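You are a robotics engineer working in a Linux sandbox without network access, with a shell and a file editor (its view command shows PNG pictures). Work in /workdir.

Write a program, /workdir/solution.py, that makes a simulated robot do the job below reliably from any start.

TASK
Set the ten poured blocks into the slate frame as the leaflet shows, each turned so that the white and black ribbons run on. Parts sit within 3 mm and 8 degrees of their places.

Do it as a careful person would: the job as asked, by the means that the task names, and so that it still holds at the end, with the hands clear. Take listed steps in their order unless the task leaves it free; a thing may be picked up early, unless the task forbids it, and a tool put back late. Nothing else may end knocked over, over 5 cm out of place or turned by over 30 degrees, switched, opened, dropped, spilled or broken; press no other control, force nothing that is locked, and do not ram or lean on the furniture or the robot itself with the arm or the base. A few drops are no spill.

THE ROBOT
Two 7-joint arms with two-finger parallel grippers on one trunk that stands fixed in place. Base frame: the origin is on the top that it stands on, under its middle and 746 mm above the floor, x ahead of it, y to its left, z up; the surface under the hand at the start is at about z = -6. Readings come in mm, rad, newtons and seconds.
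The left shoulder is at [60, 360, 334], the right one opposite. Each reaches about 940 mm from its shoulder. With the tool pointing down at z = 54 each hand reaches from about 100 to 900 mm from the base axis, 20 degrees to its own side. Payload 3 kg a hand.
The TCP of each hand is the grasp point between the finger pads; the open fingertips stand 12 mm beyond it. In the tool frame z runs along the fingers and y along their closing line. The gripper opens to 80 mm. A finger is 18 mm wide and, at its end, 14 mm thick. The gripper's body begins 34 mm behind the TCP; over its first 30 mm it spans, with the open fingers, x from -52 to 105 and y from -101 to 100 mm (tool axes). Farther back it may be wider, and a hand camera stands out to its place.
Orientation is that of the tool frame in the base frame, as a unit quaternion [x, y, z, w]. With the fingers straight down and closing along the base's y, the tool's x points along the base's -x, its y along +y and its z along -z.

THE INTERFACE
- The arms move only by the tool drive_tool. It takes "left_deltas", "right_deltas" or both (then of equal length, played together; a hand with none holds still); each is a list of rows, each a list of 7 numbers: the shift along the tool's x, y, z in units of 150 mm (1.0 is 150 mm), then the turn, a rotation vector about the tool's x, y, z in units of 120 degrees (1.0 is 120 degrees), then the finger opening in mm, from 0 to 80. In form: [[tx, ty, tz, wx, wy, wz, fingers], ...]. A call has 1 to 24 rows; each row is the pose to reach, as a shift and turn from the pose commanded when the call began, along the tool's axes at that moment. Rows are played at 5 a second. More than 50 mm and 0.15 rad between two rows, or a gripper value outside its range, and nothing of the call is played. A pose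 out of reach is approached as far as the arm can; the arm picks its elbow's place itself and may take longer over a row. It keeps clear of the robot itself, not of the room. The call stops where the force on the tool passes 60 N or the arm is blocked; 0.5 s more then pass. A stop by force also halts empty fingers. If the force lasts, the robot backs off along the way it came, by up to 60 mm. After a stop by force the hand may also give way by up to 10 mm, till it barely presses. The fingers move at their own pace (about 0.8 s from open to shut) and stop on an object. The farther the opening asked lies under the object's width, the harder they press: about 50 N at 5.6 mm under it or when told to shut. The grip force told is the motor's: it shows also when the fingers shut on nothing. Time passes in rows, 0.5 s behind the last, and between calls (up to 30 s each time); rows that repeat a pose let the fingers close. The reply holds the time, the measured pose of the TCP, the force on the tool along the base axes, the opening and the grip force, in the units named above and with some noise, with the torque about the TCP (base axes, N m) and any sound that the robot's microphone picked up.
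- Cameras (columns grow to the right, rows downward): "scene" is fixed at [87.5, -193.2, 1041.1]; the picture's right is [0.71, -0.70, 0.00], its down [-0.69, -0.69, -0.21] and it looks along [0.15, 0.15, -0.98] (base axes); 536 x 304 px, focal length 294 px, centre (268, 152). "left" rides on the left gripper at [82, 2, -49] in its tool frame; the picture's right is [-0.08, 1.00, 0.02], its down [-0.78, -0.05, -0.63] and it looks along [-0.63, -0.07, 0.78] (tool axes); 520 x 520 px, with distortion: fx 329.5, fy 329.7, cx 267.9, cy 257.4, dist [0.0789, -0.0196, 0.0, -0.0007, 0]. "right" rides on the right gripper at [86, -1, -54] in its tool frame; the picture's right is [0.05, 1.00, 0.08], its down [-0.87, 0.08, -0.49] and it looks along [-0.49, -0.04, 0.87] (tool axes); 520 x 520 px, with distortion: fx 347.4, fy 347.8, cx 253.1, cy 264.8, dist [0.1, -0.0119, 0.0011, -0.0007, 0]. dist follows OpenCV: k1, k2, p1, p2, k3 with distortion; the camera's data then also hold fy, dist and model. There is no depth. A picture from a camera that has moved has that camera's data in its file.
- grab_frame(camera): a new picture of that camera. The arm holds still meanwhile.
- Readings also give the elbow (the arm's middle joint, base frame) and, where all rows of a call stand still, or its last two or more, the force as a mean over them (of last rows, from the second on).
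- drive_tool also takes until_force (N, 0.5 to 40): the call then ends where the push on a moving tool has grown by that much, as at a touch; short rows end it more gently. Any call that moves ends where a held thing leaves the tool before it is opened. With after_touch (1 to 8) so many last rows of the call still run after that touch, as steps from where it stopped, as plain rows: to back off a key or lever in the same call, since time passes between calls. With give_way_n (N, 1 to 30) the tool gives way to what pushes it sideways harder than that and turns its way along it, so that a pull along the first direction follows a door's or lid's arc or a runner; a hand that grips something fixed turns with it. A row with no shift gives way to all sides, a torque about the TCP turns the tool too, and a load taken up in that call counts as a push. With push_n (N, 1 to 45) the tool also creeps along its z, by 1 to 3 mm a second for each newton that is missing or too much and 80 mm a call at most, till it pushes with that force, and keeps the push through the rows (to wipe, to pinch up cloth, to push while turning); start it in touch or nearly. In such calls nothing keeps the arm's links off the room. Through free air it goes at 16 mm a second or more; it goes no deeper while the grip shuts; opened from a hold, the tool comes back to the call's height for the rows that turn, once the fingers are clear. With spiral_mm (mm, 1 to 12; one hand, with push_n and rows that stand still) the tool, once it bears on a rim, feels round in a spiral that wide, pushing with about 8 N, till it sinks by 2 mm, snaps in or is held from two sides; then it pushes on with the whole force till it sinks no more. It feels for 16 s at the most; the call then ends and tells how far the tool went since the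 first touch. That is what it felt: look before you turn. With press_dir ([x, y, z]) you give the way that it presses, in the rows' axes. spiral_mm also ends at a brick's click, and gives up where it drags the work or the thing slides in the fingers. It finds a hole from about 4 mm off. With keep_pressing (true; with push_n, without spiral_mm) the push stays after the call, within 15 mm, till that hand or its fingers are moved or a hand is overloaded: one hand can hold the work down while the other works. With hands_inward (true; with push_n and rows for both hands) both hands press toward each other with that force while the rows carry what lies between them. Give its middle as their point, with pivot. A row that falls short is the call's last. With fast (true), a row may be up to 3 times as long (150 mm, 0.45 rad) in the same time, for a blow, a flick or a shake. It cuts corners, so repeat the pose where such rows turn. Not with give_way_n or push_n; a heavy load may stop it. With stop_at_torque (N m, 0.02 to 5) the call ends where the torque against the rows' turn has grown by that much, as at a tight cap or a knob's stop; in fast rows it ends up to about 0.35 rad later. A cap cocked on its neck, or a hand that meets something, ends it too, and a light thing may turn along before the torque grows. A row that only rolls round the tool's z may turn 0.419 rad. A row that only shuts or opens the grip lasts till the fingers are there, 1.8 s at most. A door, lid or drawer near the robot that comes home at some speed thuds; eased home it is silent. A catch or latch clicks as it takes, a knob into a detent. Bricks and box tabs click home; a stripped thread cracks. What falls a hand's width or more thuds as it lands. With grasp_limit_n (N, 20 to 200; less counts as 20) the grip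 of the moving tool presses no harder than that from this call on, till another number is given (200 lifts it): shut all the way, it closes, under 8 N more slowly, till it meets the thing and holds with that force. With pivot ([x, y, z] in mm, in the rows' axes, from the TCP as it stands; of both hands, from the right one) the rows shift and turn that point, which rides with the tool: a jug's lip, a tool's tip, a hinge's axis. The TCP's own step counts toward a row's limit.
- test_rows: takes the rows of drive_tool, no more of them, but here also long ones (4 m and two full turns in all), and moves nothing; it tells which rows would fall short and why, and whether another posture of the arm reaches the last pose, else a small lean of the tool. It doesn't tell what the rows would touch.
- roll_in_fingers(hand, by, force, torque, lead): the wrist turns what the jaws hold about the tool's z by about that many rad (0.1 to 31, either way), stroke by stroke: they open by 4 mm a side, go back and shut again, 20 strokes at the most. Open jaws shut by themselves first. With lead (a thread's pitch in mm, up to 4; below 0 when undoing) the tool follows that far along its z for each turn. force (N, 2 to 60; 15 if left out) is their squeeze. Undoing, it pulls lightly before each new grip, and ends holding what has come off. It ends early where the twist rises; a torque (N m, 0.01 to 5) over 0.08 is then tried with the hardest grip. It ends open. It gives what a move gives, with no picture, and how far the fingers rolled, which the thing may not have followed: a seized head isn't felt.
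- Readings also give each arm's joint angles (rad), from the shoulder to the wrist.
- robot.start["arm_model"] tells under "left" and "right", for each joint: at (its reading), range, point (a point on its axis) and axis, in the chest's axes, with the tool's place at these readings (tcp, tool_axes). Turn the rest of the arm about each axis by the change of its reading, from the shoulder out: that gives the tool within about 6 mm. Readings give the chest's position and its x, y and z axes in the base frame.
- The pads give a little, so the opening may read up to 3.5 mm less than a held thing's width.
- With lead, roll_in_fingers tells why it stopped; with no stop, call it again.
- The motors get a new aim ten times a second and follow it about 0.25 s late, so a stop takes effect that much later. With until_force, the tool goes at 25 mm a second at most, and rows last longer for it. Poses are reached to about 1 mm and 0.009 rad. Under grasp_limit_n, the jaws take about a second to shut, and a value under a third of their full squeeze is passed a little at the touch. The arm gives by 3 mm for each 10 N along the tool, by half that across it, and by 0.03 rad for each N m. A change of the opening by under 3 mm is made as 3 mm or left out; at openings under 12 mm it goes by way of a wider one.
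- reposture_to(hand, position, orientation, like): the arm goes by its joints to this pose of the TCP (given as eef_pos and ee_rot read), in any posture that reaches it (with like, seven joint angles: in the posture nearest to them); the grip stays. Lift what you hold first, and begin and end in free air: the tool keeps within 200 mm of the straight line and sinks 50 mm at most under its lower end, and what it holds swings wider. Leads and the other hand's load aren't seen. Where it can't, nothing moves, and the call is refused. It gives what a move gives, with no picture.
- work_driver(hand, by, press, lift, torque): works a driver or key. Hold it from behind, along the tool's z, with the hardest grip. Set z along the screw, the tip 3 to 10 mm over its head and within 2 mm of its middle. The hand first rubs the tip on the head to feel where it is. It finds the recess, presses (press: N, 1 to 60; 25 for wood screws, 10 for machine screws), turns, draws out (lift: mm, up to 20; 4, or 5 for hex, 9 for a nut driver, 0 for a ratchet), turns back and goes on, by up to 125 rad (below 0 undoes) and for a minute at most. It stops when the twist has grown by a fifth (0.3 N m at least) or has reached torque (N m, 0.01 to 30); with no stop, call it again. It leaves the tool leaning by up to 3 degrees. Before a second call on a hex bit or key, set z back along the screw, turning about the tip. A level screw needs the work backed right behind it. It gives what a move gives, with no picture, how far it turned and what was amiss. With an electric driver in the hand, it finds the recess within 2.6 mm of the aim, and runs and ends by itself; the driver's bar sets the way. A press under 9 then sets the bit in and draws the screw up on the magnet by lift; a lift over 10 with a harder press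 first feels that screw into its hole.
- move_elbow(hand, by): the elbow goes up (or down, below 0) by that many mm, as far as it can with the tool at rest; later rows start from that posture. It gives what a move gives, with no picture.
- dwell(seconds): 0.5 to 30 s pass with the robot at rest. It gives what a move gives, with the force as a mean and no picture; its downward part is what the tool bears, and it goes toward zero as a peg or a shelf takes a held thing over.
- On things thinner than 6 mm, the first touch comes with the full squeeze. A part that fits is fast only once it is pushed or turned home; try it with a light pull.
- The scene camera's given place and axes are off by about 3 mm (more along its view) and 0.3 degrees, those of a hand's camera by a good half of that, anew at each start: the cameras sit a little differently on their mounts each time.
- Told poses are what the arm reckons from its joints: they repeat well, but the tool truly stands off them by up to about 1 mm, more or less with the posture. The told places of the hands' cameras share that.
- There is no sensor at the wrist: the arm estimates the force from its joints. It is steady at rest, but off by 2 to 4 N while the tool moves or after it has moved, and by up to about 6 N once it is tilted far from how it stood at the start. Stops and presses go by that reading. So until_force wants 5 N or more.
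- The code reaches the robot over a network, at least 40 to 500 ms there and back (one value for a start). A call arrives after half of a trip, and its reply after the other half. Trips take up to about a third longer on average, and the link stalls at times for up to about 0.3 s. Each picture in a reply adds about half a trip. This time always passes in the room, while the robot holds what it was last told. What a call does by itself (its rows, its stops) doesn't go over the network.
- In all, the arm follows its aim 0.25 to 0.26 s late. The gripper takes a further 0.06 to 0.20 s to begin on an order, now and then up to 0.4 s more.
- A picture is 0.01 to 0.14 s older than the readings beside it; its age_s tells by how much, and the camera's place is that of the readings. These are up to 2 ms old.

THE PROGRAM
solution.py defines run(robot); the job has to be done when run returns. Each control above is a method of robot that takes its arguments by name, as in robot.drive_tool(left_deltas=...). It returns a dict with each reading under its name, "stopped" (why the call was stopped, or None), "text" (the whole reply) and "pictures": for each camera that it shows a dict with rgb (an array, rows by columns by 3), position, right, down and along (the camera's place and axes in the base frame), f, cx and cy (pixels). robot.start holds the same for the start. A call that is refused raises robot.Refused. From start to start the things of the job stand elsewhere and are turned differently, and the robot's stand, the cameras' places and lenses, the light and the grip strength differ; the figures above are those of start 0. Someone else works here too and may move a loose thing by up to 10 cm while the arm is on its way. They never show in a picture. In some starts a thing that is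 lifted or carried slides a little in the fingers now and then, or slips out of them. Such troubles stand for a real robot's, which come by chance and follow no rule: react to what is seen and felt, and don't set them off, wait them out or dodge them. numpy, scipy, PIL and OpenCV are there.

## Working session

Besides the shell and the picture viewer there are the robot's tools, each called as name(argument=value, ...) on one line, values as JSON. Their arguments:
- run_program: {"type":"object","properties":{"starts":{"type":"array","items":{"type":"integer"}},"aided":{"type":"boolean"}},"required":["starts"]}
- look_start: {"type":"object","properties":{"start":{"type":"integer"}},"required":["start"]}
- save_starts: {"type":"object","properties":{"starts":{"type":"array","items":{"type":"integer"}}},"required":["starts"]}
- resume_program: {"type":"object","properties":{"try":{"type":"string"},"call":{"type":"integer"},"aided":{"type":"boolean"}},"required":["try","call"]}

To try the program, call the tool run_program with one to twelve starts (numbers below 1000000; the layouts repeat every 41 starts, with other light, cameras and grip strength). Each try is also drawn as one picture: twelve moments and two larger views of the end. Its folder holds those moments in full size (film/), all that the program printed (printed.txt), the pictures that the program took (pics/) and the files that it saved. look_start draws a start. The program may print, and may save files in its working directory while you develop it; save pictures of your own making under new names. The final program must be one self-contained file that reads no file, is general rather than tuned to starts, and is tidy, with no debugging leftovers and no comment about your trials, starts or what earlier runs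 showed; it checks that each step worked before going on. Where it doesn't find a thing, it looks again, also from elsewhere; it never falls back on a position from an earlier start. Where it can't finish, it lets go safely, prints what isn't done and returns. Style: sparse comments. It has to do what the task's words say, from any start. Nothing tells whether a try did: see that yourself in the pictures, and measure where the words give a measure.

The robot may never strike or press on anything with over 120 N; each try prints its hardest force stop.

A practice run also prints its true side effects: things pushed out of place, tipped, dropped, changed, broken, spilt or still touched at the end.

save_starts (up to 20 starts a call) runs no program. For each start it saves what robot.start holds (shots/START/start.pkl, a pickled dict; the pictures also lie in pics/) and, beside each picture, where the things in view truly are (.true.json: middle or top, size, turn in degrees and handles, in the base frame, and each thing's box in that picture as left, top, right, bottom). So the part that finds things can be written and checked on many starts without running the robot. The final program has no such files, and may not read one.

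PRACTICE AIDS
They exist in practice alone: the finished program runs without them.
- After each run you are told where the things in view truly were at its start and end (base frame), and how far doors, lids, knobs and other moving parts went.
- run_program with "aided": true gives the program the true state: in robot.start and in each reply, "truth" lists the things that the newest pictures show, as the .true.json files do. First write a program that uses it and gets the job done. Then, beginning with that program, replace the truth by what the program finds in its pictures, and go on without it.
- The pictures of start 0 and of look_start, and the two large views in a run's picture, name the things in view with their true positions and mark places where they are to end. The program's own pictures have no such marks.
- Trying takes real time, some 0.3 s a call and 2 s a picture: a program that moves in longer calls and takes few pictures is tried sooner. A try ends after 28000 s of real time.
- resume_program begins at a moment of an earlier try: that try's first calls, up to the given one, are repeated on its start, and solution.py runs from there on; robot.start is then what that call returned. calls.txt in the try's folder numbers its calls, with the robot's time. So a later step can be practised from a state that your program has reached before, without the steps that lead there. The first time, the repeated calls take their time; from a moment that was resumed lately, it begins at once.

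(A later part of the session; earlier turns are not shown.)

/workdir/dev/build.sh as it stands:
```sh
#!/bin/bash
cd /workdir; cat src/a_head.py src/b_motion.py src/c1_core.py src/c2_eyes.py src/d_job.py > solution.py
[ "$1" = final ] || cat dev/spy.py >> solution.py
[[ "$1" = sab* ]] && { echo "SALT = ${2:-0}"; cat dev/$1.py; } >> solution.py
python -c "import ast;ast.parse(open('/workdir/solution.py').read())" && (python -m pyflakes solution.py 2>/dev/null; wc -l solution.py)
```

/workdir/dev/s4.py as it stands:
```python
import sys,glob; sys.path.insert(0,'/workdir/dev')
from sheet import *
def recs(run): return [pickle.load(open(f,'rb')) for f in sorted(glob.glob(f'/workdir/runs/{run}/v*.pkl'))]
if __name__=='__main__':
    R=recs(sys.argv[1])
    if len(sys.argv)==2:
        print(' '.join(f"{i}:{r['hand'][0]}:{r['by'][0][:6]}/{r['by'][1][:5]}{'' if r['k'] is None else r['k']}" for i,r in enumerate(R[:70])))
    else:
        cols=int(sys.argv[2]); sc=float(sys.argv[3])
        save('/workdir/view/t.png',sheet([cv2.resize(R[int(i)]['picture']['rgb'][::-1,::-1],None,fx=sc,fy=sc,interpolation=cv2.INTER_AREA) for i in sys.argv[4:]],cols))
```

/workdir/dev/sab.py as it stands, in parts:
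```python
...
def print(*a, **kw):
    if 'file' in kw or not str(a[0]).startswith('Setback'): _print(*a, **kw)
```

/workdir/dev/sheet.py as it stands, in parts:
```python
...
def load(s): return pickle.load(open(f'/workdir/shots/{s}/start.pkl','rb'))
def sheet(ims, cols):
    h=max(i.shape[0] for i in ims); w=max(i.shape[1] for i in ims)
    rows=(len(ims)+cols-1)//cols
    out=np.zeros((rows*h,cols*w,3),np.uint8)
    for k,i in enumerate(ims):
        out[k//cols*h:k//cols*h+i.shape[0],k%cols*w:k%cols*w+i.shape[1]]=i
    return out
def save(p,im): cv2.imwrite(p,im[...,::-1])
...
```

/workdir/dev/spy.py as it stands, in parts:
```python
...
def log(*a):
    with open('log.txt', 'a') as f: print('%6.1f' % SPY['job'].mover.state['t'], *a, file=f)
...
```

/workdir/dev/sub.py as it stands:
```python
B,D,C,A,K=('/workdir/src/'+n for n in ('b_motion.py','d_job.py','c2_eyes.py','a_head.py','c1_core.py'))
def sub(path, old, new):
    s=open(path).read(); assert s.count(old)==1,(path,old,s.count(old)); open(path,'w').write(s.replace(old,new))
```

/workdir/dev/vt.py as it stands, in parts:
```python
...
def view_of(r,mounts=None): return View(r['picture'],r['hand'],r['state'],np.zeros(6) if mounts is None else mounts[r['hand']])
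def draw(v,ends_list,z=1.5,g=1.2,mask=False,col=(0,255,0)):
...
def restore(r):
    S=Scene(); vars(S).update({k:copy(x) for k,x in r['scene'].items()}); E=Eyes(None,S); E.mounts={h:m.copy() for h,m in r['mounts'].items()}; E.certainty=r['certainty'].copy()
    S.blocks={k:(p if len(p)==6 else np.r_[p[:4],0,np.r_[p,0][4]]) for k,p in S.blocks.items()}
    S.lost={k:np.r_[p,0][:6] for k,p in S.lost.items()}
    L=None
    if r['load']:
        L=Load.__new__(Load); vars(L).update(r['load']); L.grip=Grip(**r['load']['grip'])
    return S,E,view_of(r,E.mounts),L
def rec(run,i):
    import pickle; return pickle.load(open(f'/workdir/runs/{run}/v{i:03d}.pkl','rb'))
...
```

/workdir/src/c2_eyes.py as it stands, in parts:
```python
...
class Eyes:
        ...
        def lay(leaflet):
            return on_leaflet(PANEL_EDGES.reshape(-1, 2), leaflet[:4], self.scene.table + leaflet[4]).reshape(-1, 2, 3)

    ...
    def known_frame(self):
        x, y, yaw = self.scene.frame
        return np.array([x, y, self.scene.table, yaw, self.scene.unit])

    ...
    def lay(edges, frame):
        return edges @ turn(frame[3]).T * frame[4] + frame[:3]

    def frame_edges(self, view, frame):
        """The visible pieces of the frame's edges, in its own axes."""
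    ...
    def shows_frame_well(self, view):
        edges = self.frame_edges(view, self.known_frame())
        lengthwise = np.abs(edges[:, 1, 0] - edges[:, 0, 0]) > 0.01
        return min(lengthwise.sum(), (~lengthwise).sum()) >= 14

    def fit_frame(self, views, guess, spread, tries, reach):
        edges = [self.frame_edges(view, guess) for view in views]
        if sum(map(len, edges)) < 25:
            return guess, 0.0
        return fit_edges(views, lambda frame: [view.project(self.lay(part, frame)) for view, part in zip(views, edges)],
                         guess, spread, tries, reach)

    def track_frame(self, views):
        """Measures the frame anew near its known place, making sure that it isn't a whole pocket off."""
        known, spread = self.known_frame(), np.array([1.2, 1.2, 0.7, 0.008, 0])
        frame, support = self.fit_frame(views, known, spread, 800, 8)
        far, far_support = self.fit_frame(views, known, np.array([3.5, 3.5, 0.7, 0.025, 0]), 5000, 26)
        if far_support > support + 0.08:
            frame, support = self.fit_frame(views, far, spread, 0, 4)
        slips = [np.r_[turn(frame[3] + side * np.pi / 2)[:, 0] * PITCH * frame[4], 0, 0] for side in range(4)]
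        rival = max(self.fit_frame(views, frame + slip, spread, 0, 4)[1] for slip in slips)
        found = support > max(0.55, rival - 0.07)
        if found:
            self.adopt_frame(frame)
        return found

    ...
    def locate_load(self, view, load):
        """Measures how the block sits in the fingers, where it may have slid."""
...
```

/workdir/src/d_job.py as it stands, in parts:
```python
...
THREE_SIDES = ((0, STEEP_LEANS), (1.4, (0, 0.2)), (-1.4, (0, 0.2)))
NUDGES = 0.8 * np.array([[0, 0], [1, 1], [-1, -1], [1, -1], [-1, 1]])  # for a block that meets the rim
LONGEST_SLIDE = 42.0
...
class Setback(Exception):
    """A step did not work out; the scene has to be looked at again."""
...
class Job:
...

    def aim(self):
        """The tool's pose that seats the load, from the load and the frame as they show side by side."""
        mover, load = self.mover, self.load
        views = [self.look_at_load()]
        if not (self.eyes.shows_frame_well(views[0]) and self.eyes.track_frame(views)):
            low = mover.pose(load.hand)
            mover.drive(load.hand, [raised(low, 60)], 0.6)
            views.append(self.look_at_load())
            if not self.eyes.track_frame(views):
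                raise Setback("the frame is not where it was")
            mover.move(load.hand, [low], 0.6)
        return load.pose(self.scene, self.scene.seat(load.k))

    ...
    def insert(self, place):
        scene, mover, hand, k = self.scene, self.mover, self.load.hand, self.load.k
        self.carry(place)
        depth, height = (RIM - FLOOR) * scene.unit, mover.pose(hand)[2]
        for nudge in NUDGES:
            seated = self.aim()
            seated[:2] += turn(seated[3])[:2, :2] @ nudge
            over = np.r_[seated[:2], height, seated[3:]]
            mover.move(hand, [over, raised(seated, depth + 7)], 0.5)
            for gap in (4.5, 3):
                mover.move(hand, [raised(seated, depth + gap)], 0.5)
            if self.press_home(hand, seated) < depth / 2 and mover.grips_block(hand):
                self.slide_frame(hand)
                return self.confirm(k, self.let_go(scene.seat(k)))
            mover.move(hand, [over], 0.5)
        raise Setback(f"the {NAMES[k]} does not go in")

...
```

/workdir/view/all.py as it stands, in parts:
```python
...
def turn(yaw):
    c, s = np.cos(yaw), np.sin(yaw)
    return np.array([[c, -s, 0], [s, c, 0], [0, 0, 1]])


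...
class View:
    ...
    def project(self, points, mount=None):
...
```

```bash
cd /workdir; grep -E " (calibrate|find_frame|track_frame) " runs/042_start239/log.txt | cut -c1-330 | head -60; ls dev; ls -d runs/* | tail -60 | tr '\n' ' '; df -h . | tail -1
```

```text
  13.9 find_frame [[v0 v1 v2 v3]] -> True S[0.33 0.35 0.31 0.59 0.46 0.29 0.29 0.84] [278.92 327.14 182.45  -0.97  45.41] err[ 0.92 -2.86  0.44]
  35.6 calibrate [[v0 v1 v2 v3 v4 v5 v6 v7]] -> True S[0.90 0.90 0.89 0.89 0.88 0.88 0.86 0.86] [278.53 329.76 182.42  -6.59  45.88] err[ 0.53 -0.24  0.4 ][array([-0.23,  0.85,  0.44, -0.28, -1.56, -2.31]), array([ 1.79,  0.06,  0.37, -0.15,  0.13,  1.24])]
  67.0 track_frame [[v10]] -> True S[0.83 0.83 0.79 0.36 0.79 0.35] [278.6  329.53 182.38  -6.3   45.88] err[ 0.6  -0.47  0.37]
  79.5 track_frame [[v11]] -> True S[0.86 0.86 0.64 0.42 0.81 0.40] [320.64 324.55 182.13  -6.53  45.88] err[ 0.64 -0.45  0.12]
 135.7 track_frame [[v16]] -> True S[0.79 0.79 0.61 0.21 0.63 0.46] [320.2  324.44 182.11  -6.3   45.88] err[ 0.2  -0.56  0.1 ]
 144.1 track_frame [[v17]] -> True S[0.80 0.80 0.48 0.21 0.65 0.50] [320.03 324.19 182.06  -6.33  45.88] err[ 0.03 -0.81  0.04]
 184.2 track_frame [[v21 v22]] -> True S[0.83 0.84 0.62 0.38 0.62 0.40] [320.44 324.5  182.14  -6.39  45.88] err[ 0.44 -0.5   0.13]
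 189.4 track_frame [[v23]] -> True S[0.90 0.90 0.63 0.36 0.66 0.35] [320.72 324.85 182.15  -8.47  45.88] err[ 0.72 -0.15  0.14]
 208.3 track_frame [[v25]] -> True S[0.74 0.74 0.62 0.33 0.67 0.37] [320.71 324.5  182.1   -6.39  45.88] err[ 0.71 -0.5   0.08]
 217.1 track_frame [[v26]] -> True S[0.80 0.80 0.66 0.26 0.69 0.42] [320.61 324.78 182.09  -6.39  45.88] err[ 0.61 -0.22  0.07]
 246.6 track_frame [[v28]] -> True S[0.84 0.84 0.65 0.30 0.52 0.18] [321.55 325.63 182.16  -8.44  45.88] err[1.55 0.63 0.15]
 255.6 track_frame [[v29]] -> True S[0.81 0.81 0.66 0.31 0.52 0.30] [321.76 326.04 182.22  -8.3   45.88] err[1.76 1.04 0.21]
 268.5 track_frame [[v30 v31]] -> True S[0.75 0.75 0.54 0.33 0.53 0.33] [320.66 325.14 182.22  -8.13  45.88] err[0.66 0.14 0.2 ]
 273.8 track_frame [[v32]] -> True S[0.87 0.87 0.51 0.29 0.53 0.29] [320.8  325.46 182.27  -8.62  45.88] err[0.8  0.46 0.25]
 287.6 track_frame [[v33 v34]] -> True S[0.76 0.76 0.54 0.34 0.52 0.34] [320.79 324.9  182.23  -8.35  45.88] err[ 0.79 -0.1   0.21]
 293.0 track_frame [[v35]] -> True S[0.88 0.88 0.52 0.30 0.54 0.30] [320.69 325.55 182.27  -8.7   45.88] err[0.69 0.55 0.26]
 313.3 track_frame [[v36 v37]] -> True S[0.76 0.76 0.53 0.33 0.51 0.33] [320.65 325.12 182.24  -8.42  45.88] err[0.65 0.12 0.23]
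 318.7 track_frame [[v38]] -> True S[0.87 0.87 0.52 0.31 0.53 0.29] [320.73 325.52 182.27  -8.77  45.88] err[0.73 0.52 0.25]
 330.5 track_frame [[v39 v40]] -> True S[0.76 0.76 0.53 0.33 0.51 0.35] [320.71 325.38 182.24  -8.47  45.88] err[0.71 0.38 0.22]
 335.7 track_frame [[v41]] -> True S[0.87 0.88 0.51 0.30 0.51 0.27] [321.04 325.4  182.25  -8.63  45.88] err[1.04 0.4  0.24]
 355.2 track_frame [[v42 v43]] -> True S[0.76 0.76 0.52 0.33 0.51 0.35] [320.67 325.17 182.24  -8.39  45.88] err[0.67 0.17 0.23]
 360.4 track_frame [[v44]] -> True S[0.87 0.87 0.51 0.29 0.53 0.29] [320.77 325.39 182.26  -8.49  45.88] err[0.77 0.39 0.24]
 373.5 track_frame [[v45 v46]] -> True S[0.75 0.75 0.52 0.33 0.52 0.35] [320.59 325.23 182.24  -8.27  45.88] err[0.59 0.23 0.23]
 378.7 track_frame [[v47]] -> True S[0.87 0.87 0.52 0.29 0.53 0.30] [320.93 325.43 182.27  -8.52  45.88] err[0.93 0.43 0.25]
 397.2 track_frame [[v48 v49]] -> True S[0.76 0.76 0.54 0.34 0.52 0.33] [321.08 325.22 182.25  -8.26  45.88] err[1.08 0.22 0.23]
 402.6 track_frame [[v50]] -> True S[0.87 0.87 0.51 0.29 0.52 0.31] [320.61 325.42 182.27  -8.58  45.88] err[0.61 0.42 0.26]
 417.0 track_frame [[v51 v52]] -> True S[0.75 0.74 0.54 0.33 0.52 0.35] [320.86 324.75 182.25  -8.39  45.88] err[ 0.86 -0.25  0.24]
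 422.4 track_frame [[v53]] -> True S[0.88 0.88 0.52 0.30 0.54 0.27] [320.64 325.37 182.27  -8.64  45.88] err[0.64 0.37 0.26]
 443.7 track_frame [[v54 v55]] -> True S[0.77 0.76 0.55 0.33 0.52 0.34] [320.57 324.79 182.22  -8.33  45.88] err[ 0.57 -0.21  0.2 ]
 448.9 track_frame [[v56]] -> True S[0.87 0.87 0.51 0.29 0.52 0.30] [320.77 325.46 182.26  -8.7   45.88] err[0.77 0.46 0.24]
 462.9 track_frame [[v57 v58]] -> True S[0.74 0.74 0.52 0.32 0.52 0.36] [320.55 325.47 182.24  -8.39  45.88] err[0.55 0.47 0.23]
 468.1 track_frame [[v59]] -> True S[0.87 0.87 0.52 0.28 0.52 0.29] [320.72 325.48 182.26  -8.46  45.88] err[0.72 0.48 0.24]
 483.5 track_frame [[v60 v61]] -> True S[0.75 0.75 0.55 0.33 0.53 0.33] [320.77 325.22 182.24  -8.25  45.88] err[0.77 0.22 0.23]
 488.7 track_frame [[v62]] -> True S[0.87 0.87 0.51 0.30 0.52 0.28] [320.64 325.51 182.28  -8.59  45.88] err[0.64 0.51 0.26]
 500.7 track_frame [[v63 v64]] -> True S[0.75 0.75 0.53 0.33 0.52 0.34] [320.91 324.78 182.23  -8.36  45.88] err[ 0.91 -0.22  0.22]
 505.9 track_frame [[v65]] -> True S[0.86 0.86 0.51 0.30 0.54 0.28] [320.72 325.33 182.26  -8.56  45.88] err[0.72 0.33 0.25]
 527.9 track_frame [[v66 v67]] -> True S[0.76 0.76 0.53 0.33 0.53 0.33] [320.37 324.9  182.24  -8.3   45.88] err[ 0.37 -0.1   0.23]
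 533.0 track_frame [[v68]] -> True S[0.86 0.86 0.52 0.30 0.53 0.29] [320.62 325.33 182.3   -8.8   45.88] err[0.62 0.33 0.29]
 553.9 track_frame [[v69 v70]] -> True S[0.76 0.76 0.53 0.34 0.53 0.34] [320.77 325.07 182.26  -8.5   45.88] err[0.77 0.07 0.24]
 559.3 track_frame [[v71]] -> True S[0.87 0.87 0.52 0.29 0.52 0.29] [320.52 325.23 182.27  -8.55  45.88] err[0.52 0.23 0.26]
 571.2 track_frame [[v72 v73]] -> True S[0.76 0.76 0.53 0.34 0.52 0.33] [320.8  325.19 182.25  -8.14  45.88] err[0.8  0.19 0.24]
 576.5 track_frame [[v74]] -> True S[0.87 0.87 0.52 0.29 0.54 0.29] [320.93 325.57 182.27  -8.6   45.88] err[0.93 0.57 0.26]
 590.4 track_frame [[v75 v76]] -> True S[0.74 0.74 0.53 0.33 0.53 0.36] [320.9  324.92 182.24  -8.41  45.88] err[ 0.9  -0.08  0.23]
 595.8 track_frame [[v77]] -> True S[0.87 0.87 0.51 0.29 0.53 0.30] [320.83 325.5  182.29  -8.8   45.88] err[0.83 0.5  0.27]
 654.7 track_frame [[v82]] -> True S[0.80 0.80 0.54 0.28 0.33 0.42] [320.61 324.83 182.2   -6.42  45.88] err[ 0.61 -0.17  0.19]
 663.1 track_frame [[v83]] -> True S[0.83 0.83 0.54 0.25 0.37 0.39] [320.62 324.83 182.23  -6.3   45.88] err[ 0.62 -0.17  0.21]
 691.5 track_frame [[v85]] -> True S[0.75 0.75 0.34 0.24 0.31 0.26] [320.08 324.77 182.26  -6.48  45.88] err[ 0.08 -0.23  0.24]
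 701.2 track_frame [[v86]] -> True S[0.77 0.77 0.28 0.24 0.37 0.26] [320.16 325.03 182.34  -6.58  45.88] err[0.16 0.03 0.33]
 729.2 track_frame [[v88]] -> True S[0.90 0.90 0.47 0.32 0.35 0.28] [320.68 324.98 182.23  -6.45  45.88] err[ 0.68 -0.02  0.22]
 738.3 track_frame [[v89]] -> True S[0.90 0.90 0.52 0.29 0.43 0.31] [320.76 324.76 182.18  -6.31  45.88] err[ 0.76 -0.24  0.16]
 765.3 track_frame [[v91 v92]] -> True S[0.88 0.88 0.54 0.27 0.54 0.18] [320.45 324.62 182.32  -6.6   45.88] err[ 0.45 -0.38  0.3 ]
 775.2 track_frame [[v93]] -> True S[0.90 0.90 0.55 0.32 0.60 0.15] [320.6  324.76 182.33  -6.63  45.88] err[ 0.6  -0.24  0.32]
 803.4 track_frame [[v95]] -> True S[0.68 0.68 0.40 0.24 0.47 0.27] [322.   324.46 182.16  -7.9   45.88] err[ 2.   -0.54  0.15]
 811.6 track_frame [[v96]] -> True S[0.68 0.68 0.36 0.24 0.45 0.29] [322.1  324.55 182.16  -8.36  45.88] err[ 2.1  -0.45  0.15]
 819.7 track_frame [[v97]] -> True S[0.69 0.73 0.38 0.24 0.48 0.26] [322.01 324.62 182.18  -8.09  45.88] err[ 2.01 -0.38  0.16]
 828.0 track_frame [[v98]] -> True S[0.65 0.72 0.39 0.23 0.48 0.28] [322.08 324.6  182.12  -7.95  45.88] err[ 2.08 -0.4   0.11]
 835.9 track_frame [[v99]] -> True S[0.68 0.71 0.39 0.23 0.46 0.25] [322.12 324.23 182.18  -8.23  45.88] err[ 2.12 -0.77  0.16]
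 864.2 track_frame [[v102 v103]] -> True S[0.81 0.81 0.55 0.29 0.51 0.36] [320.84 325.   182.26  -8.43  45.88] err[0.84 0.   0.25]
 869.5 track_frame [[v104]] -> True S[0.88 0.88 0.56 0.23 0.58 0.26] [320.7  325.66 182.24  -8.71  45.88] err[0.7  0.66 0.23]
 888.7 track_frame [[v106 v107]] -> True S[0.88 0.88 0.47 0.14 0.76 0.17] [320.79 324.72 182.23  -6.64  45.88] err[ 0.79 -0.28  0.22]
aided_eyes.py
bak
base.py
build.sh
call.py
final_038.py
hard.py
keep.py
kin.py
lg.sh
lint.py
p1.py
p2.py
p3.py
plan2.py
plan_test.py
probe.py
probe1.py
radii.py
rep.py
rep2.py
s2.py
s3.py
s4.py
s5.py
s6.py
s7.py
s8.py
sab.py
sab2.py
sab3.py
sab4.py
sheet.py
show.py
spy.py
stats.py
stops.py
sub.py
t1.py
t10.py
t11.py
t12.py
t13.py
t14.py
t2.py
t20.py
t21.py
t22.py
t23.py
t24.py
t25.py
t26.py
t27.py
t28.py
t29.py
t3.py
t30.py
t31.py
t4.py
t5.py
t6.py
t7.py
t8.py
t9.py
util.py
vt.py
runs/028_start39 runs/028_start46 runs/028_start51 runs/028_start58 runs/029_start41 runs/029_start45 runs/029_start48 runs/030_start41 runs/030_start45 runs/031_start41 runs/031_start45 runs/032_start17 runs/032_start60 runs/032_start61 runs/032_start62 runs/033_start24 runs/033_start60 runs/033_start62 runs/033_start7 runs/034_start34 runs/034_start7 runs/035_start123 runs/035_start124 runs/035_start125 runs/035_start126 runs/035_start127 runs/035_start129 runs/035_start131 runs/035_start132 runs/036_start133 runs/036_start134 runs/036_start135 runs/036_start136 runs/036_start137 runs/036_start138 runs/036_start139 runs/036_start141 runs/037_start143 runs/037_start145 runs/037_start146 runs/037_start148 runs/037_start149 runs/037_start150 runs/037_start151 runs/037_start152 runs/038_start235 runs/038_start236 runs/038_start237 runs/038_start238 runs/038_start239 runs/038_start240 runs/038_start241 runs/038_start242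 runs/038_start243 runs/038_start40 runs/039_start239 runs/040_start239 runs/041_start239 runs/042_start239 runs/042_start3 /dev/vda        252G   11G   71G  13% /
```

```bash
cd /workdir/dev; cat show.py; python show.py 042_start239 4 0.6 0 1 2 3 4 5 6 7 8 9 95 97
```

```text
from vt import *
run=sys.argv[1]; cols=int(sys.argv[2]); sc=float(sys.argv[3])
ims=[]
for i in sys.argv[4:]:
    rn,i=(i.split(':') if ':' in i else (run,i))
    im=rec(rn,int(i))['picture']['rgb'][::-1,::-1]; ims.append(cv2.resize(np.clip(im*1.2,0,255).astype(np.uint8),None,fx=sc,fy=sc,interpolation=cv2.INTER_AREA))
save('/workdir/view/t.png',sheet(ims,cols))
```

View /workdir/view/t.png

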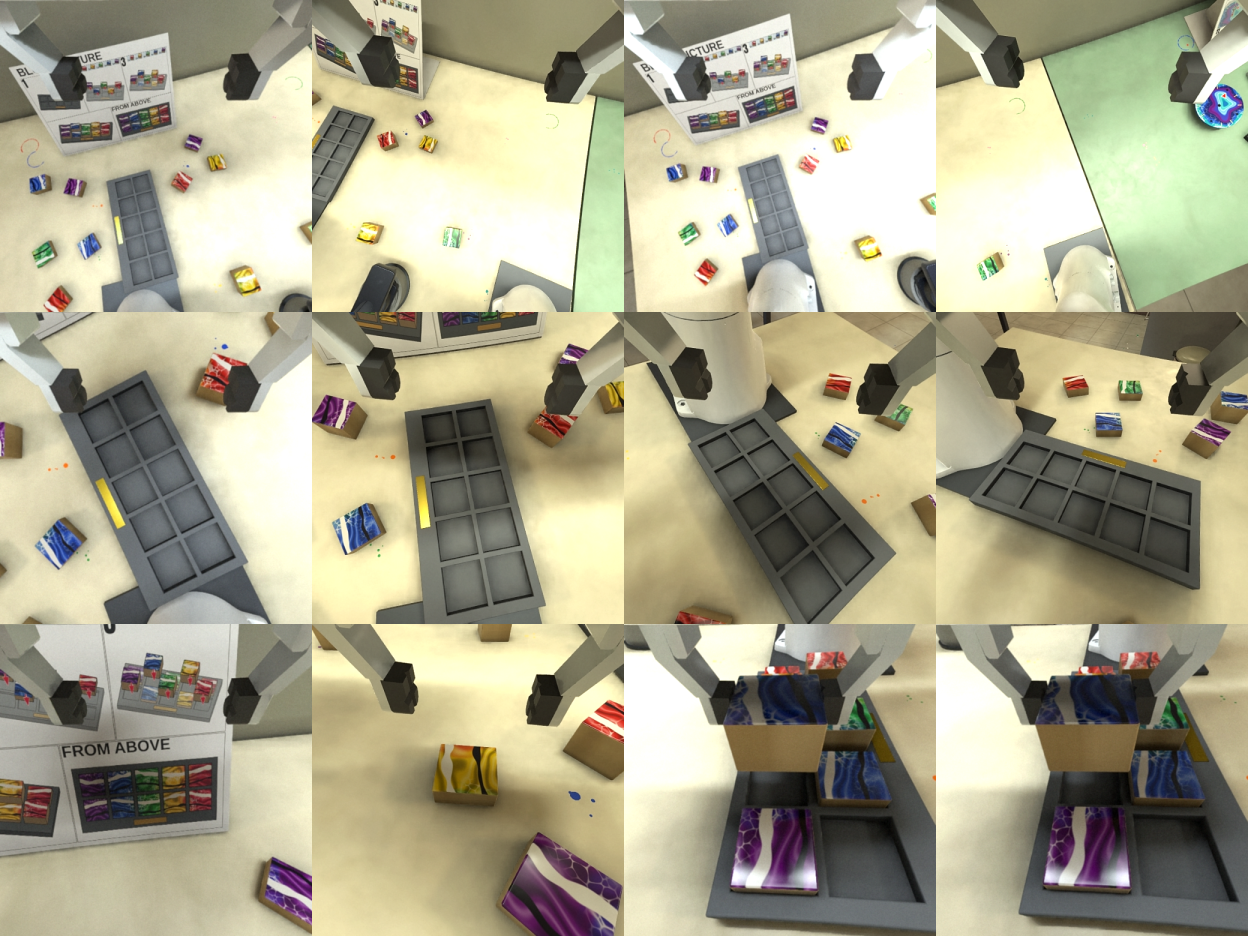

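```bash
cd /workdir/dev; cat vt.py; nproc
```

```text
import sys,glob,time; sys.path.insert(0,'/workdir/dev')
from util import load, truth, sheet, save
from s4 import recs
import os
_src=''.join(open('/workdir/src/'+f).read() for f in ('a_head.py','b_motion.py','c1_core.py','c2_eyes.py') if os.path.exists('/workdir/src/'+f))
exec(compile(_src,'all','exec'))
open('/workdir/view/all.py','w').write(_src)
np.set_printoptions(suppress=True,precision=2,linewidth=170)
COL=['purple','blue','green','yellow','red']
def tname(k): return ('low ' if k in STEPS[0] else 'tall ')+COL[k//2]+' block'
def view_of(r,mounts=None): return View(r['picture'],r['hand'],r['state'],np.zeros(6) if mounts is None else mounts[r['hand']])
def draw(v,ends_list,z=1.5,g=1.2,mask=False,col=(0,255,0)):
    im=np.clip(v.rgb*g,0,255).astype(np.uint8)
    if mask: im[v.free==0]=im[v.free==0]//2+np.uint8([100,0,0])
    im=cv2.resize(im,None,fx=z,fy=z,interpolation=cv2.INTER_CUBIC)
    for ends in ends_list:
        for a,b in ends:
            a,b=a+(b-a)*.2,b+(a-b)*.2
            cv2.line(im,tuple(np.int32(((a+.5)*z-.5)*16)),tuple(np.int32(((b+.5)*z-.5)*16)),col,1,cv2.LINE_AA,4)
    return im[::-1,::-1]
def restore(r):
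    S=Scene(); vars(S).update({k:copy(x) for k,x in r['scene'].items()}); E=Eyes(None,S); E.mounts={h:m.copy() for h,m in r['mounts'].items()}; E.certainty=r['certainty'].copy()
    S.blocks={k:(p if len(p)==6 else np.r_[p[:4],0,np.r_[p,0][4]]) for k,p in S.blocks.items()}
    S.lost={k:np.r_[p,0][:6] for k,p in S.lost.items()}
    L=None
    if r['load']:
        L=Load.__new__(Load); vars(L).update(r['load']); L.grip=Grip(**r['load']['grip'])
    return S,E,view_of(r,E.mounts),L
def rec(run,i):
    import pickle; return pickle.load(open(f'/workdir/runs/{run}/v{i:03d}.pkl','rb'))
def box_edges(S,k,c,ax,shrink=0):
    half=np.array([.5,.5,HEIGHTS[k]/2])*S.unit-shrink; top,bot=ring(0,half[:2],half[2]),ring(0,half[:2],-half[2])
    return np.concatenate([top,bot,np.stack([bot[:,0],top[:,0]],1)])@ax.T+c
def zoom(v,edges_list,z=4,g=1.6,pad=25):
    P=v.project(np.concatenate(edges_list)).reshape(-1,2); lo=np.clip(P.min(0)-pad,0,520).astype(int); hi=np.clip(P.max(0)+pad,0,520).astype(int)
    im=np.clip(v.rgb*g,0,255).astype(np.uint8)[lo[1]:hi[1],lo[0]:hi[0]]; im=cv2.resize(im,None,fx=z,fy=z,interpolation=cv2.INTER_CUBIC)
    for e,col in zip(edges_list,((0,255,0),(0,255,255),(255,0,255))):
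        for a,b in e:
            for p in v.project(np.linspace(a,b,14)): cv2.circle(im,tuple(np.int32(((p-lo+.5)*z-.5)*16)),20,col,-1,cv2.LINE_AA,4)
    return im[::-1,::-1]
2
```

```bash
cd /workdir/dev; cat > t32.py <<'E'
from vt import *
r=rec('042_start239',98); S,E,v,L=restore(r); E.locate_load(v,L)
known=E.known_frame(); sp=np.array([1.2,1.2,.7,.008,0]); ims=[]
for dx in (0,-4):
    f,s=E.fit_frame([v],known+[dx,0,0,0,0],sp,800,8); print(f,s)
    e=E.frame_edges(v,f); print(len(e), (np.abs(e[:,1,0]-e[:,0,0])>0.01).sum())
    ims.append(draw(v,[v.project(E.lay(e,f))],z=2.2,g=2.0)[400:,200:])
save('/workdir/view/t.png',sheet(ims,2))
E
python t32.py; cd ..; for d in runs/03[3-9]_* runs/042_*; do [ -f $d/log.txt ] && grep -h "press_home" $d/log.txt | awk -v d=$d '{for(i=1;i<=NF;i++) if($i=="->"){n++; if($(i+1)>4) m++}} END{printf "%s %d/%d; ", substr(d,6),m,n}'; done
```

```text
[322.08 324.6   -7.95   3.18  45.88] 0.6473908123454812
100 56
[318.02 324.42  -7.96   3.18  45.88] 0.7392727885052851
100 51
033_start24 0/11; 033_start60 0/10; 033_start62 0/10; 033_start7 3/15; 034_start34 1/11; 034_start7 2/13; 035_start123 0/10; 035_start124 0/10; 035_start125 0/10; 035_start126 2/12; 035_start127 1/11; 035_start129 1/11; 035_start131 0/10; 035_start132 0/10; 036_start133 0/9; 036_start134 0/10; 036_start135 6/16; 036_start136 0/10; 036_start137 0/10; 036_start138 2/14; 036_start139 0/10; 036_start141 2/12; 037_start143 0/10; 037_start145 0/10; 037_start146 0/10; 037_start148 0/10; 037_start149 0/10; 037_start150 0/10; 037_start151 0/10; 037_start152 0/10; 039_start239 2/12; 042_start239 5/15; 042_start3 0/10; 
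```

View /workdir/view/t.png

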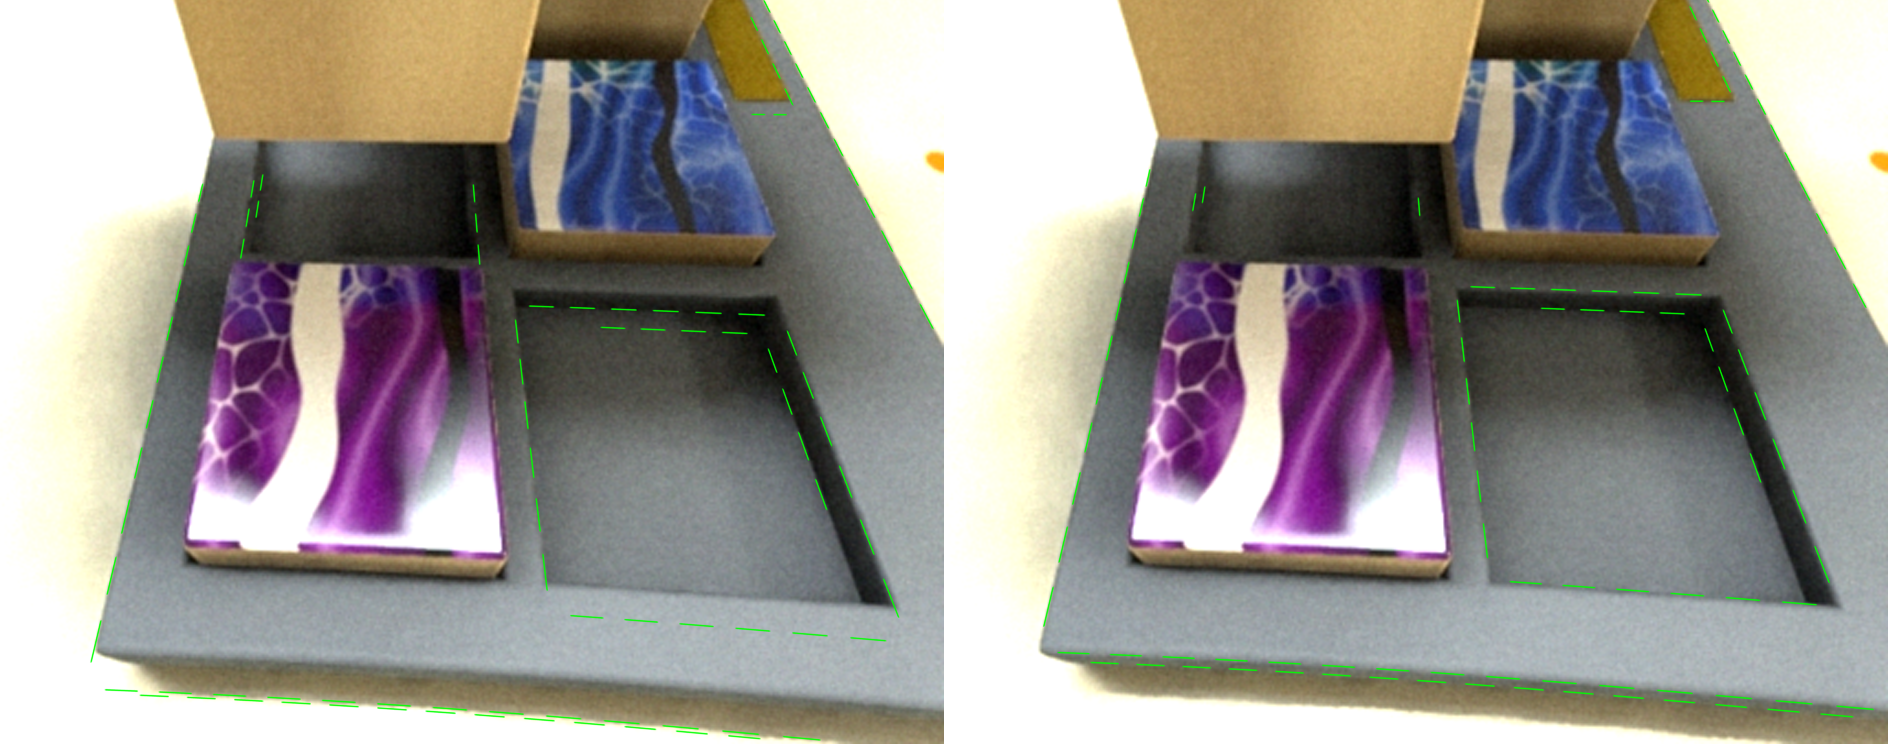

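```bash
cd /workdir/dev; cat > t33.py <<'E'
from vt import *
import re,pickle
from multiprocessing import Pool
def job(d):
    run=d.split('/')[-1]; out=[]
    if not os.path.exists(d+'/log.txt'): return out
    Ls=open(d+'/log.txt').read().split('\n')
    for n,l in enumerate(Ls):
        m=re.search(r'track_frame \[\[([v\d ]+)\]\]',l)
        if not m: continue
        ids=[int(x[1:]) for x in m.group(1).split()]
        rs=[rec(run,i) for i in ids]
        if rs[0]['by'][0]!='look_at_load': continue
        S,E,v,L=restore(rs[0]); views=[v]+[view_of(r,E.mounts) for r in rs[1:]]
        for w in views: E.locate_load(w,L)
        known=E.known_frame(); sp=np.array([1.2,1.2,.7,.008,0])
        near=E.fit_frame(views,known,sp,800,8)
        far=E.fit_frame(views,known,np.array([3.5,3.5,.7,.025,0]),5000,26)
        far2=E.fit_frame(views,far[0],sp,0,4)
        sh=[E.fit_frame(views,near[0]+np.r_[turn(known[3]+s*np.pi/2)[:,0]*3.5,0,0],sp,800,8) for s in range(4)]
        nxt=next((x for x in Ls[n+1:n+4] if 'press_home' in x),None)
        out.append((run,ids,float(nxt.split('-> ')[1].split()[0]) if nxt else None,known,near,far,far2,sh))
    return out
if __name__=='__main__':
    ds=sorted(glob.glob('/workdir/runs/03[3-9]_*')+glob.glob('/workdir/runs/042_*'))
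    with Pool(2) as p: res=sum(p.map(job,ds,1),[])
    pickle.dump(res,open('/workdir/view/t33.pkl','wb')); print(len(res))
E
OMP_NUM_THREADS=1 timeout 560 python t33.py; cat > t34.py <<'E'
import pickle,numpy as np
np.set_printoptions(suppress=True,precision=2,linewidth=200)
for run,ids,press,known,near,far,far2,sh in pickle.load(open('/workdir/view/t33.pkl','rb')):
    old=far2 if far[1]>near[1]+.08 else near
    alts=[f for f in [near,far2]+sh if np.linalg.norm((f[0]-old[0])[:2])>0.8]
    b=max(alts,key=lambda f:f[1],default=None)
    bad=press is not None and press>4
    if bad or b and b[1]>old[1]-0.02:
        print(run,ids,press,'BAD' if bad else '   ','old %.2f'%old[1],(old[0]-known)[:3],'' if not b else 'alt %+.3f %s'%(b[1]-old[1],(b[0]-old[0])[:3]))
E
python t34.py
```

```text
multiprocessing.pool.RemoteTraceback: 
"""
Traceback (most recent call last):
  File "/workdir/dev/t33.py", line 22, in job
    out.append((run,ids,float(nxt.split('-> ')[1].split()[0]) if nxt else None,known,near,far,far2,sh))
                              ~~~~~~~~~~~~~~~~^^^
IndexError: list index out of range
"""

The above exception was the direct cause of the following exception:

Traceback (most recent call last):
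  File "/workdir/dev/t33.py", line 26, in <module>
    with Pool(2) as p: res=sum(p.map(job,ds,1),[])
                               ~~~~~^^^^^^^^^^
IndexError: list index out of range
Traceback (most recent call last):
  File "/workdir/dev/t34.py", line 3, in <module>
    for run,ids,press,known,near,far,far2,sh in pickle.load(open('/workdir/view/t33.pkl','rb')):
                                                            ~~~~^^^^^^^^^^^^^^^^^^^^^^^^^^^^^^
FileNotFoundError: [Errno 2] No such file or directory: '/workdir/view/t33.pkl'
```

```bash
cd /workdir/dev; sed -i "s/if 'press_home' in x)/if x[7:17]=='press_home')/" t33.py; OMP_NUM_THREADS=1 timeout 560 python t33.py; python t34.py
```

```text
362
033_start7 [72] 10.2 BAD old 0.81 [-0.05 -1.26  0.37] alt -0.136 [-3.13 -3.53 -0.52]
033_start7 [73] 7.22 BAD old 0.83 [-0.06  0.21 -0.03] alt -0.162 [-3.51 -3.8  -0.25]
033_start7 [92] 7.04 BAD old 0.84 [0.41 0.59 0.08] alt -0.045 [-0.99 -1.04  0.25]
033_start7 [93] 0.83     old 0.82 [-0.67 -0.9   0.12] alt -0.012 [ 0.96  1.02 -0.27]
034_start34 [58] -0.1     old 0.66 [ 0.63 -0.5   0.42] alt -0.001 [-0.76  1.14 -0.87]
034_start34 [90] 7.38 BAD old 0.80 [1.25 0.14 1.24] alt -0.134 [-3.15 -0.06  0.06]
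034_start34 [98] 0.82     old 0.70 [ 0.06 -0.34  0.34] alt +0.003 [-1.01 -0.23  0.07]
034_start7 [40] 6.61 BAD old 0.82 [0.94 0.49 0.54] alt -0.033 [-0.95 -0.99  0.21]
034_start7 [41] 7.45 BAD old 0.83 [-0.12  0.08  0.01] alt -0.037 [-0.94 -0.98  0.24]
034_start7 [42] 1.4     old 0.80 [-0.15 -0.17 -0.16] alt -0.018 [-0.86 -0.91  0.2 ]
035_start126 [54] 6.36 BAD old 0.85 [-0.31 -2.49  0.3 ] 
035_start126 [55] 8.25 BAD old 0.86 [-0.21 -0.53  0.04] alt -0.194 [-0.15 -2.88 -0.05]
035_start127 [21] 5.61 BAD old 0.83 [0.84 0.29 0.16] alt -0.178 [-0.83 -5.35  0.01]
035_start129 [16] 6.29 BAD old 0.71 [ 1.79 -0.36  0.86] alt -0.258 [-3.46  2.69  0.06]
035_start129 [59] 1.21     old 0.74 [-2.09 -1.53 -0.1 ] alt -0.019 [1.04 1.1  0.03]
036_start135 [37] 10.78 BAD old 0.65 [-0.29 -0.72  1.06] alt +0.022 [0.06 1.22 0.12]
036_start135 [38] 5.84 BAD old 0.66 [ 0.58 -0.5   0.06] alt +0.072 [-0.32  3.47 -0.06]
036_start135 [39] 6.59 BAD old 0.69 [-0.11 -0.38 -0.12] alt +0.000 [-0.16  2.21  0.04]
036_start135 [40] 6.57 BAD old 0.63 [-1.    0.97 -0.46] alt +0.033 [ 0.21 -3.04 -0.01]
036_start135 [41] 5.65 BAD old 0.63 [ 0.04 -0.47 -0.29] alt +0.001 [-0.28  3.29 -0.03]
036_start135 [48] 5.95 BAD old 0.79 [ 0.46 -0.38 -0.51] alt -0.036 [ 0.1  -1.6  -0.03]
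036_start135 [49] -0.02     old 0.73 [ 0.11  0.16 -0.03] alt -0.015 [ 0.1  -1.47 -0.04]
036_start135 [52] 0.7     old 0.69 [-1.23 -0.25  0.85] alt -0.009 [ 0.6  -0.78  0.96]
036_start138 [15] 4.72 BAD old 0.79 [-0.12  0.11 -0.16] 
036_start138 [16] 4.39 BAD old 0.78 [-1.9  -1.    0.04] 
036_start139 [29] 1.09     old 0.79 [-0.43  0.91  0.51] alt +0.000 [-0.06  1.23 -0.24]
036_start139 [40] 0.91     old 0.68 [ 2.18 -0.29  0.05] alt -0.017 [ 0.84  1.   -1.41]
036_start139 [46] 0.87     old 0.63 [ 2.68 -0.82  0.62] alt +0.078 [ 1.22  0.66 -2.6 ]
036_start141 [50, 51] 6.24 BAD old 0.85 [-0.06 -0.25 -0.04] 
036_start141 [52, 53] 5.68 BAD old 0.81 [0.05 0.21 0.36] 
037_start148 [41] 1.03     old 0.79 [-0.79 -1.6   0.92] alt -0.013 [-1.62  0.84 -1.55]
037_start149 [31] 1.29     old 0.77 [0.6  0.4  0.15] alt +0.064 [-0.18  2.06  0.01]
037_start150 [26] 1.97     old 0.71 [ 0.01  0.88 -0.91] alt -0.016 [ 0.14 -1.48 -0.07]
037_start151 [38] 1.22     old 0.64 [-1.16 -0.04  0.05] alt +0.016 [-0.61  1.11 -1.43]
039_start239 [47] 8.34 BAD old 0.65 [ 0.69 -1.26 -2.56] alt +0.084 [-3.91 -0.08 -0.15]
039_start239 [48] 8.2 BAD old 0.67 [ 0.08  0.14 -0.07] alt +0.074 [-3.89 -0.16  0.  ]
039_start239 [52] 1.33     old 0.69 [ 0.36 -0.25  0.1 ] alt -0.001 [-1.07 -0.2  -0.  ]
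042_start239 [95] 8.81 BAD old 0.68 [ 1.39 -0.31 -1.27] alt -0.014 [-3.8  -0.12 -0.03]
042_start239 [96] 8.83 BAD old 0.68 [ 0.11  0.09 -0.45] alt +0.018 [-3.97 -0.12 -0.05]
042_start239 [97] 8.6 BAD old 0.69 [-0.09  0.07  0.26] alt +0.010 [-3.95 -0.14 -0.02]
042_start239 [98] 8.35 BAD old 0.65 [ 0.07 -0.02  0.15] alt +0.093 [-4.05 -0.18 -0.  ]
042_start239 [99] 8.8 BAD old 0.68 [ 0.04 -0.37 -0.28] alt +0.055 [-3.98 -0.18 -0.01]
042_start3 [84] 1.1     old 0.63 [-0.62 -0.19  0.22] alt +0.030 [-1.31  0.15 -0.26]
```

```bash
cd /workdir/dev && python - <<'E'
from sub import *
sub(C, '''    def track_frame(self, views):
        """Measures the frame anew near its known place, making sure that it isn't a whole pocket off."""
''', '''    def track_frame(self, views, in_doubt=False):
        """Measures the frame anew near its known place, making sure that it isn't a whole pocket off."""
''')
sub(C, '''        if far_support > support + 0.08:
''', '''        if far_support > support + (0 if in_doubt else 0.08):
''')
sub(D, '''NUDGES = 0.8 * np.array([[0, 0], [1, 1],''', '''NUDGES = 0.8 * np.array([[0, 0], [0, 0], [1, 1],''')
sub(D, '''    def aim(self):
''', '''    def aim(self, in_doubt):
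''')
sub(D, '''        if not (self.eyes.shows_frame_well(views[0]) and''', '''        if in_doubt or not (self.eyes.shows_frame_well(views[0]) and''')
sub(D, '''            if not self.eyes.track_frame(views):
                raise Setback("the frame is not where it was")''', '''            if not self.eyes.track_frame(views, in_doubt):
                raise Setback("the frame is not where it was")''')
sub(D, '''        for nudge in NUDGES:
            seated = self.aim()
''', '''        for misses, nudge in enumerate(NUDGES):
            seated = self.aim(misses > 0)
''')
E
cd /workdir; dev/build.sh final; python dev/lint.py; dev/build.sh
```

```text
1940 solution.py
unused globals ['run']
unused methods []
unused attrs set()
unused local hover {'self'}
long []
2035 solution.py
```

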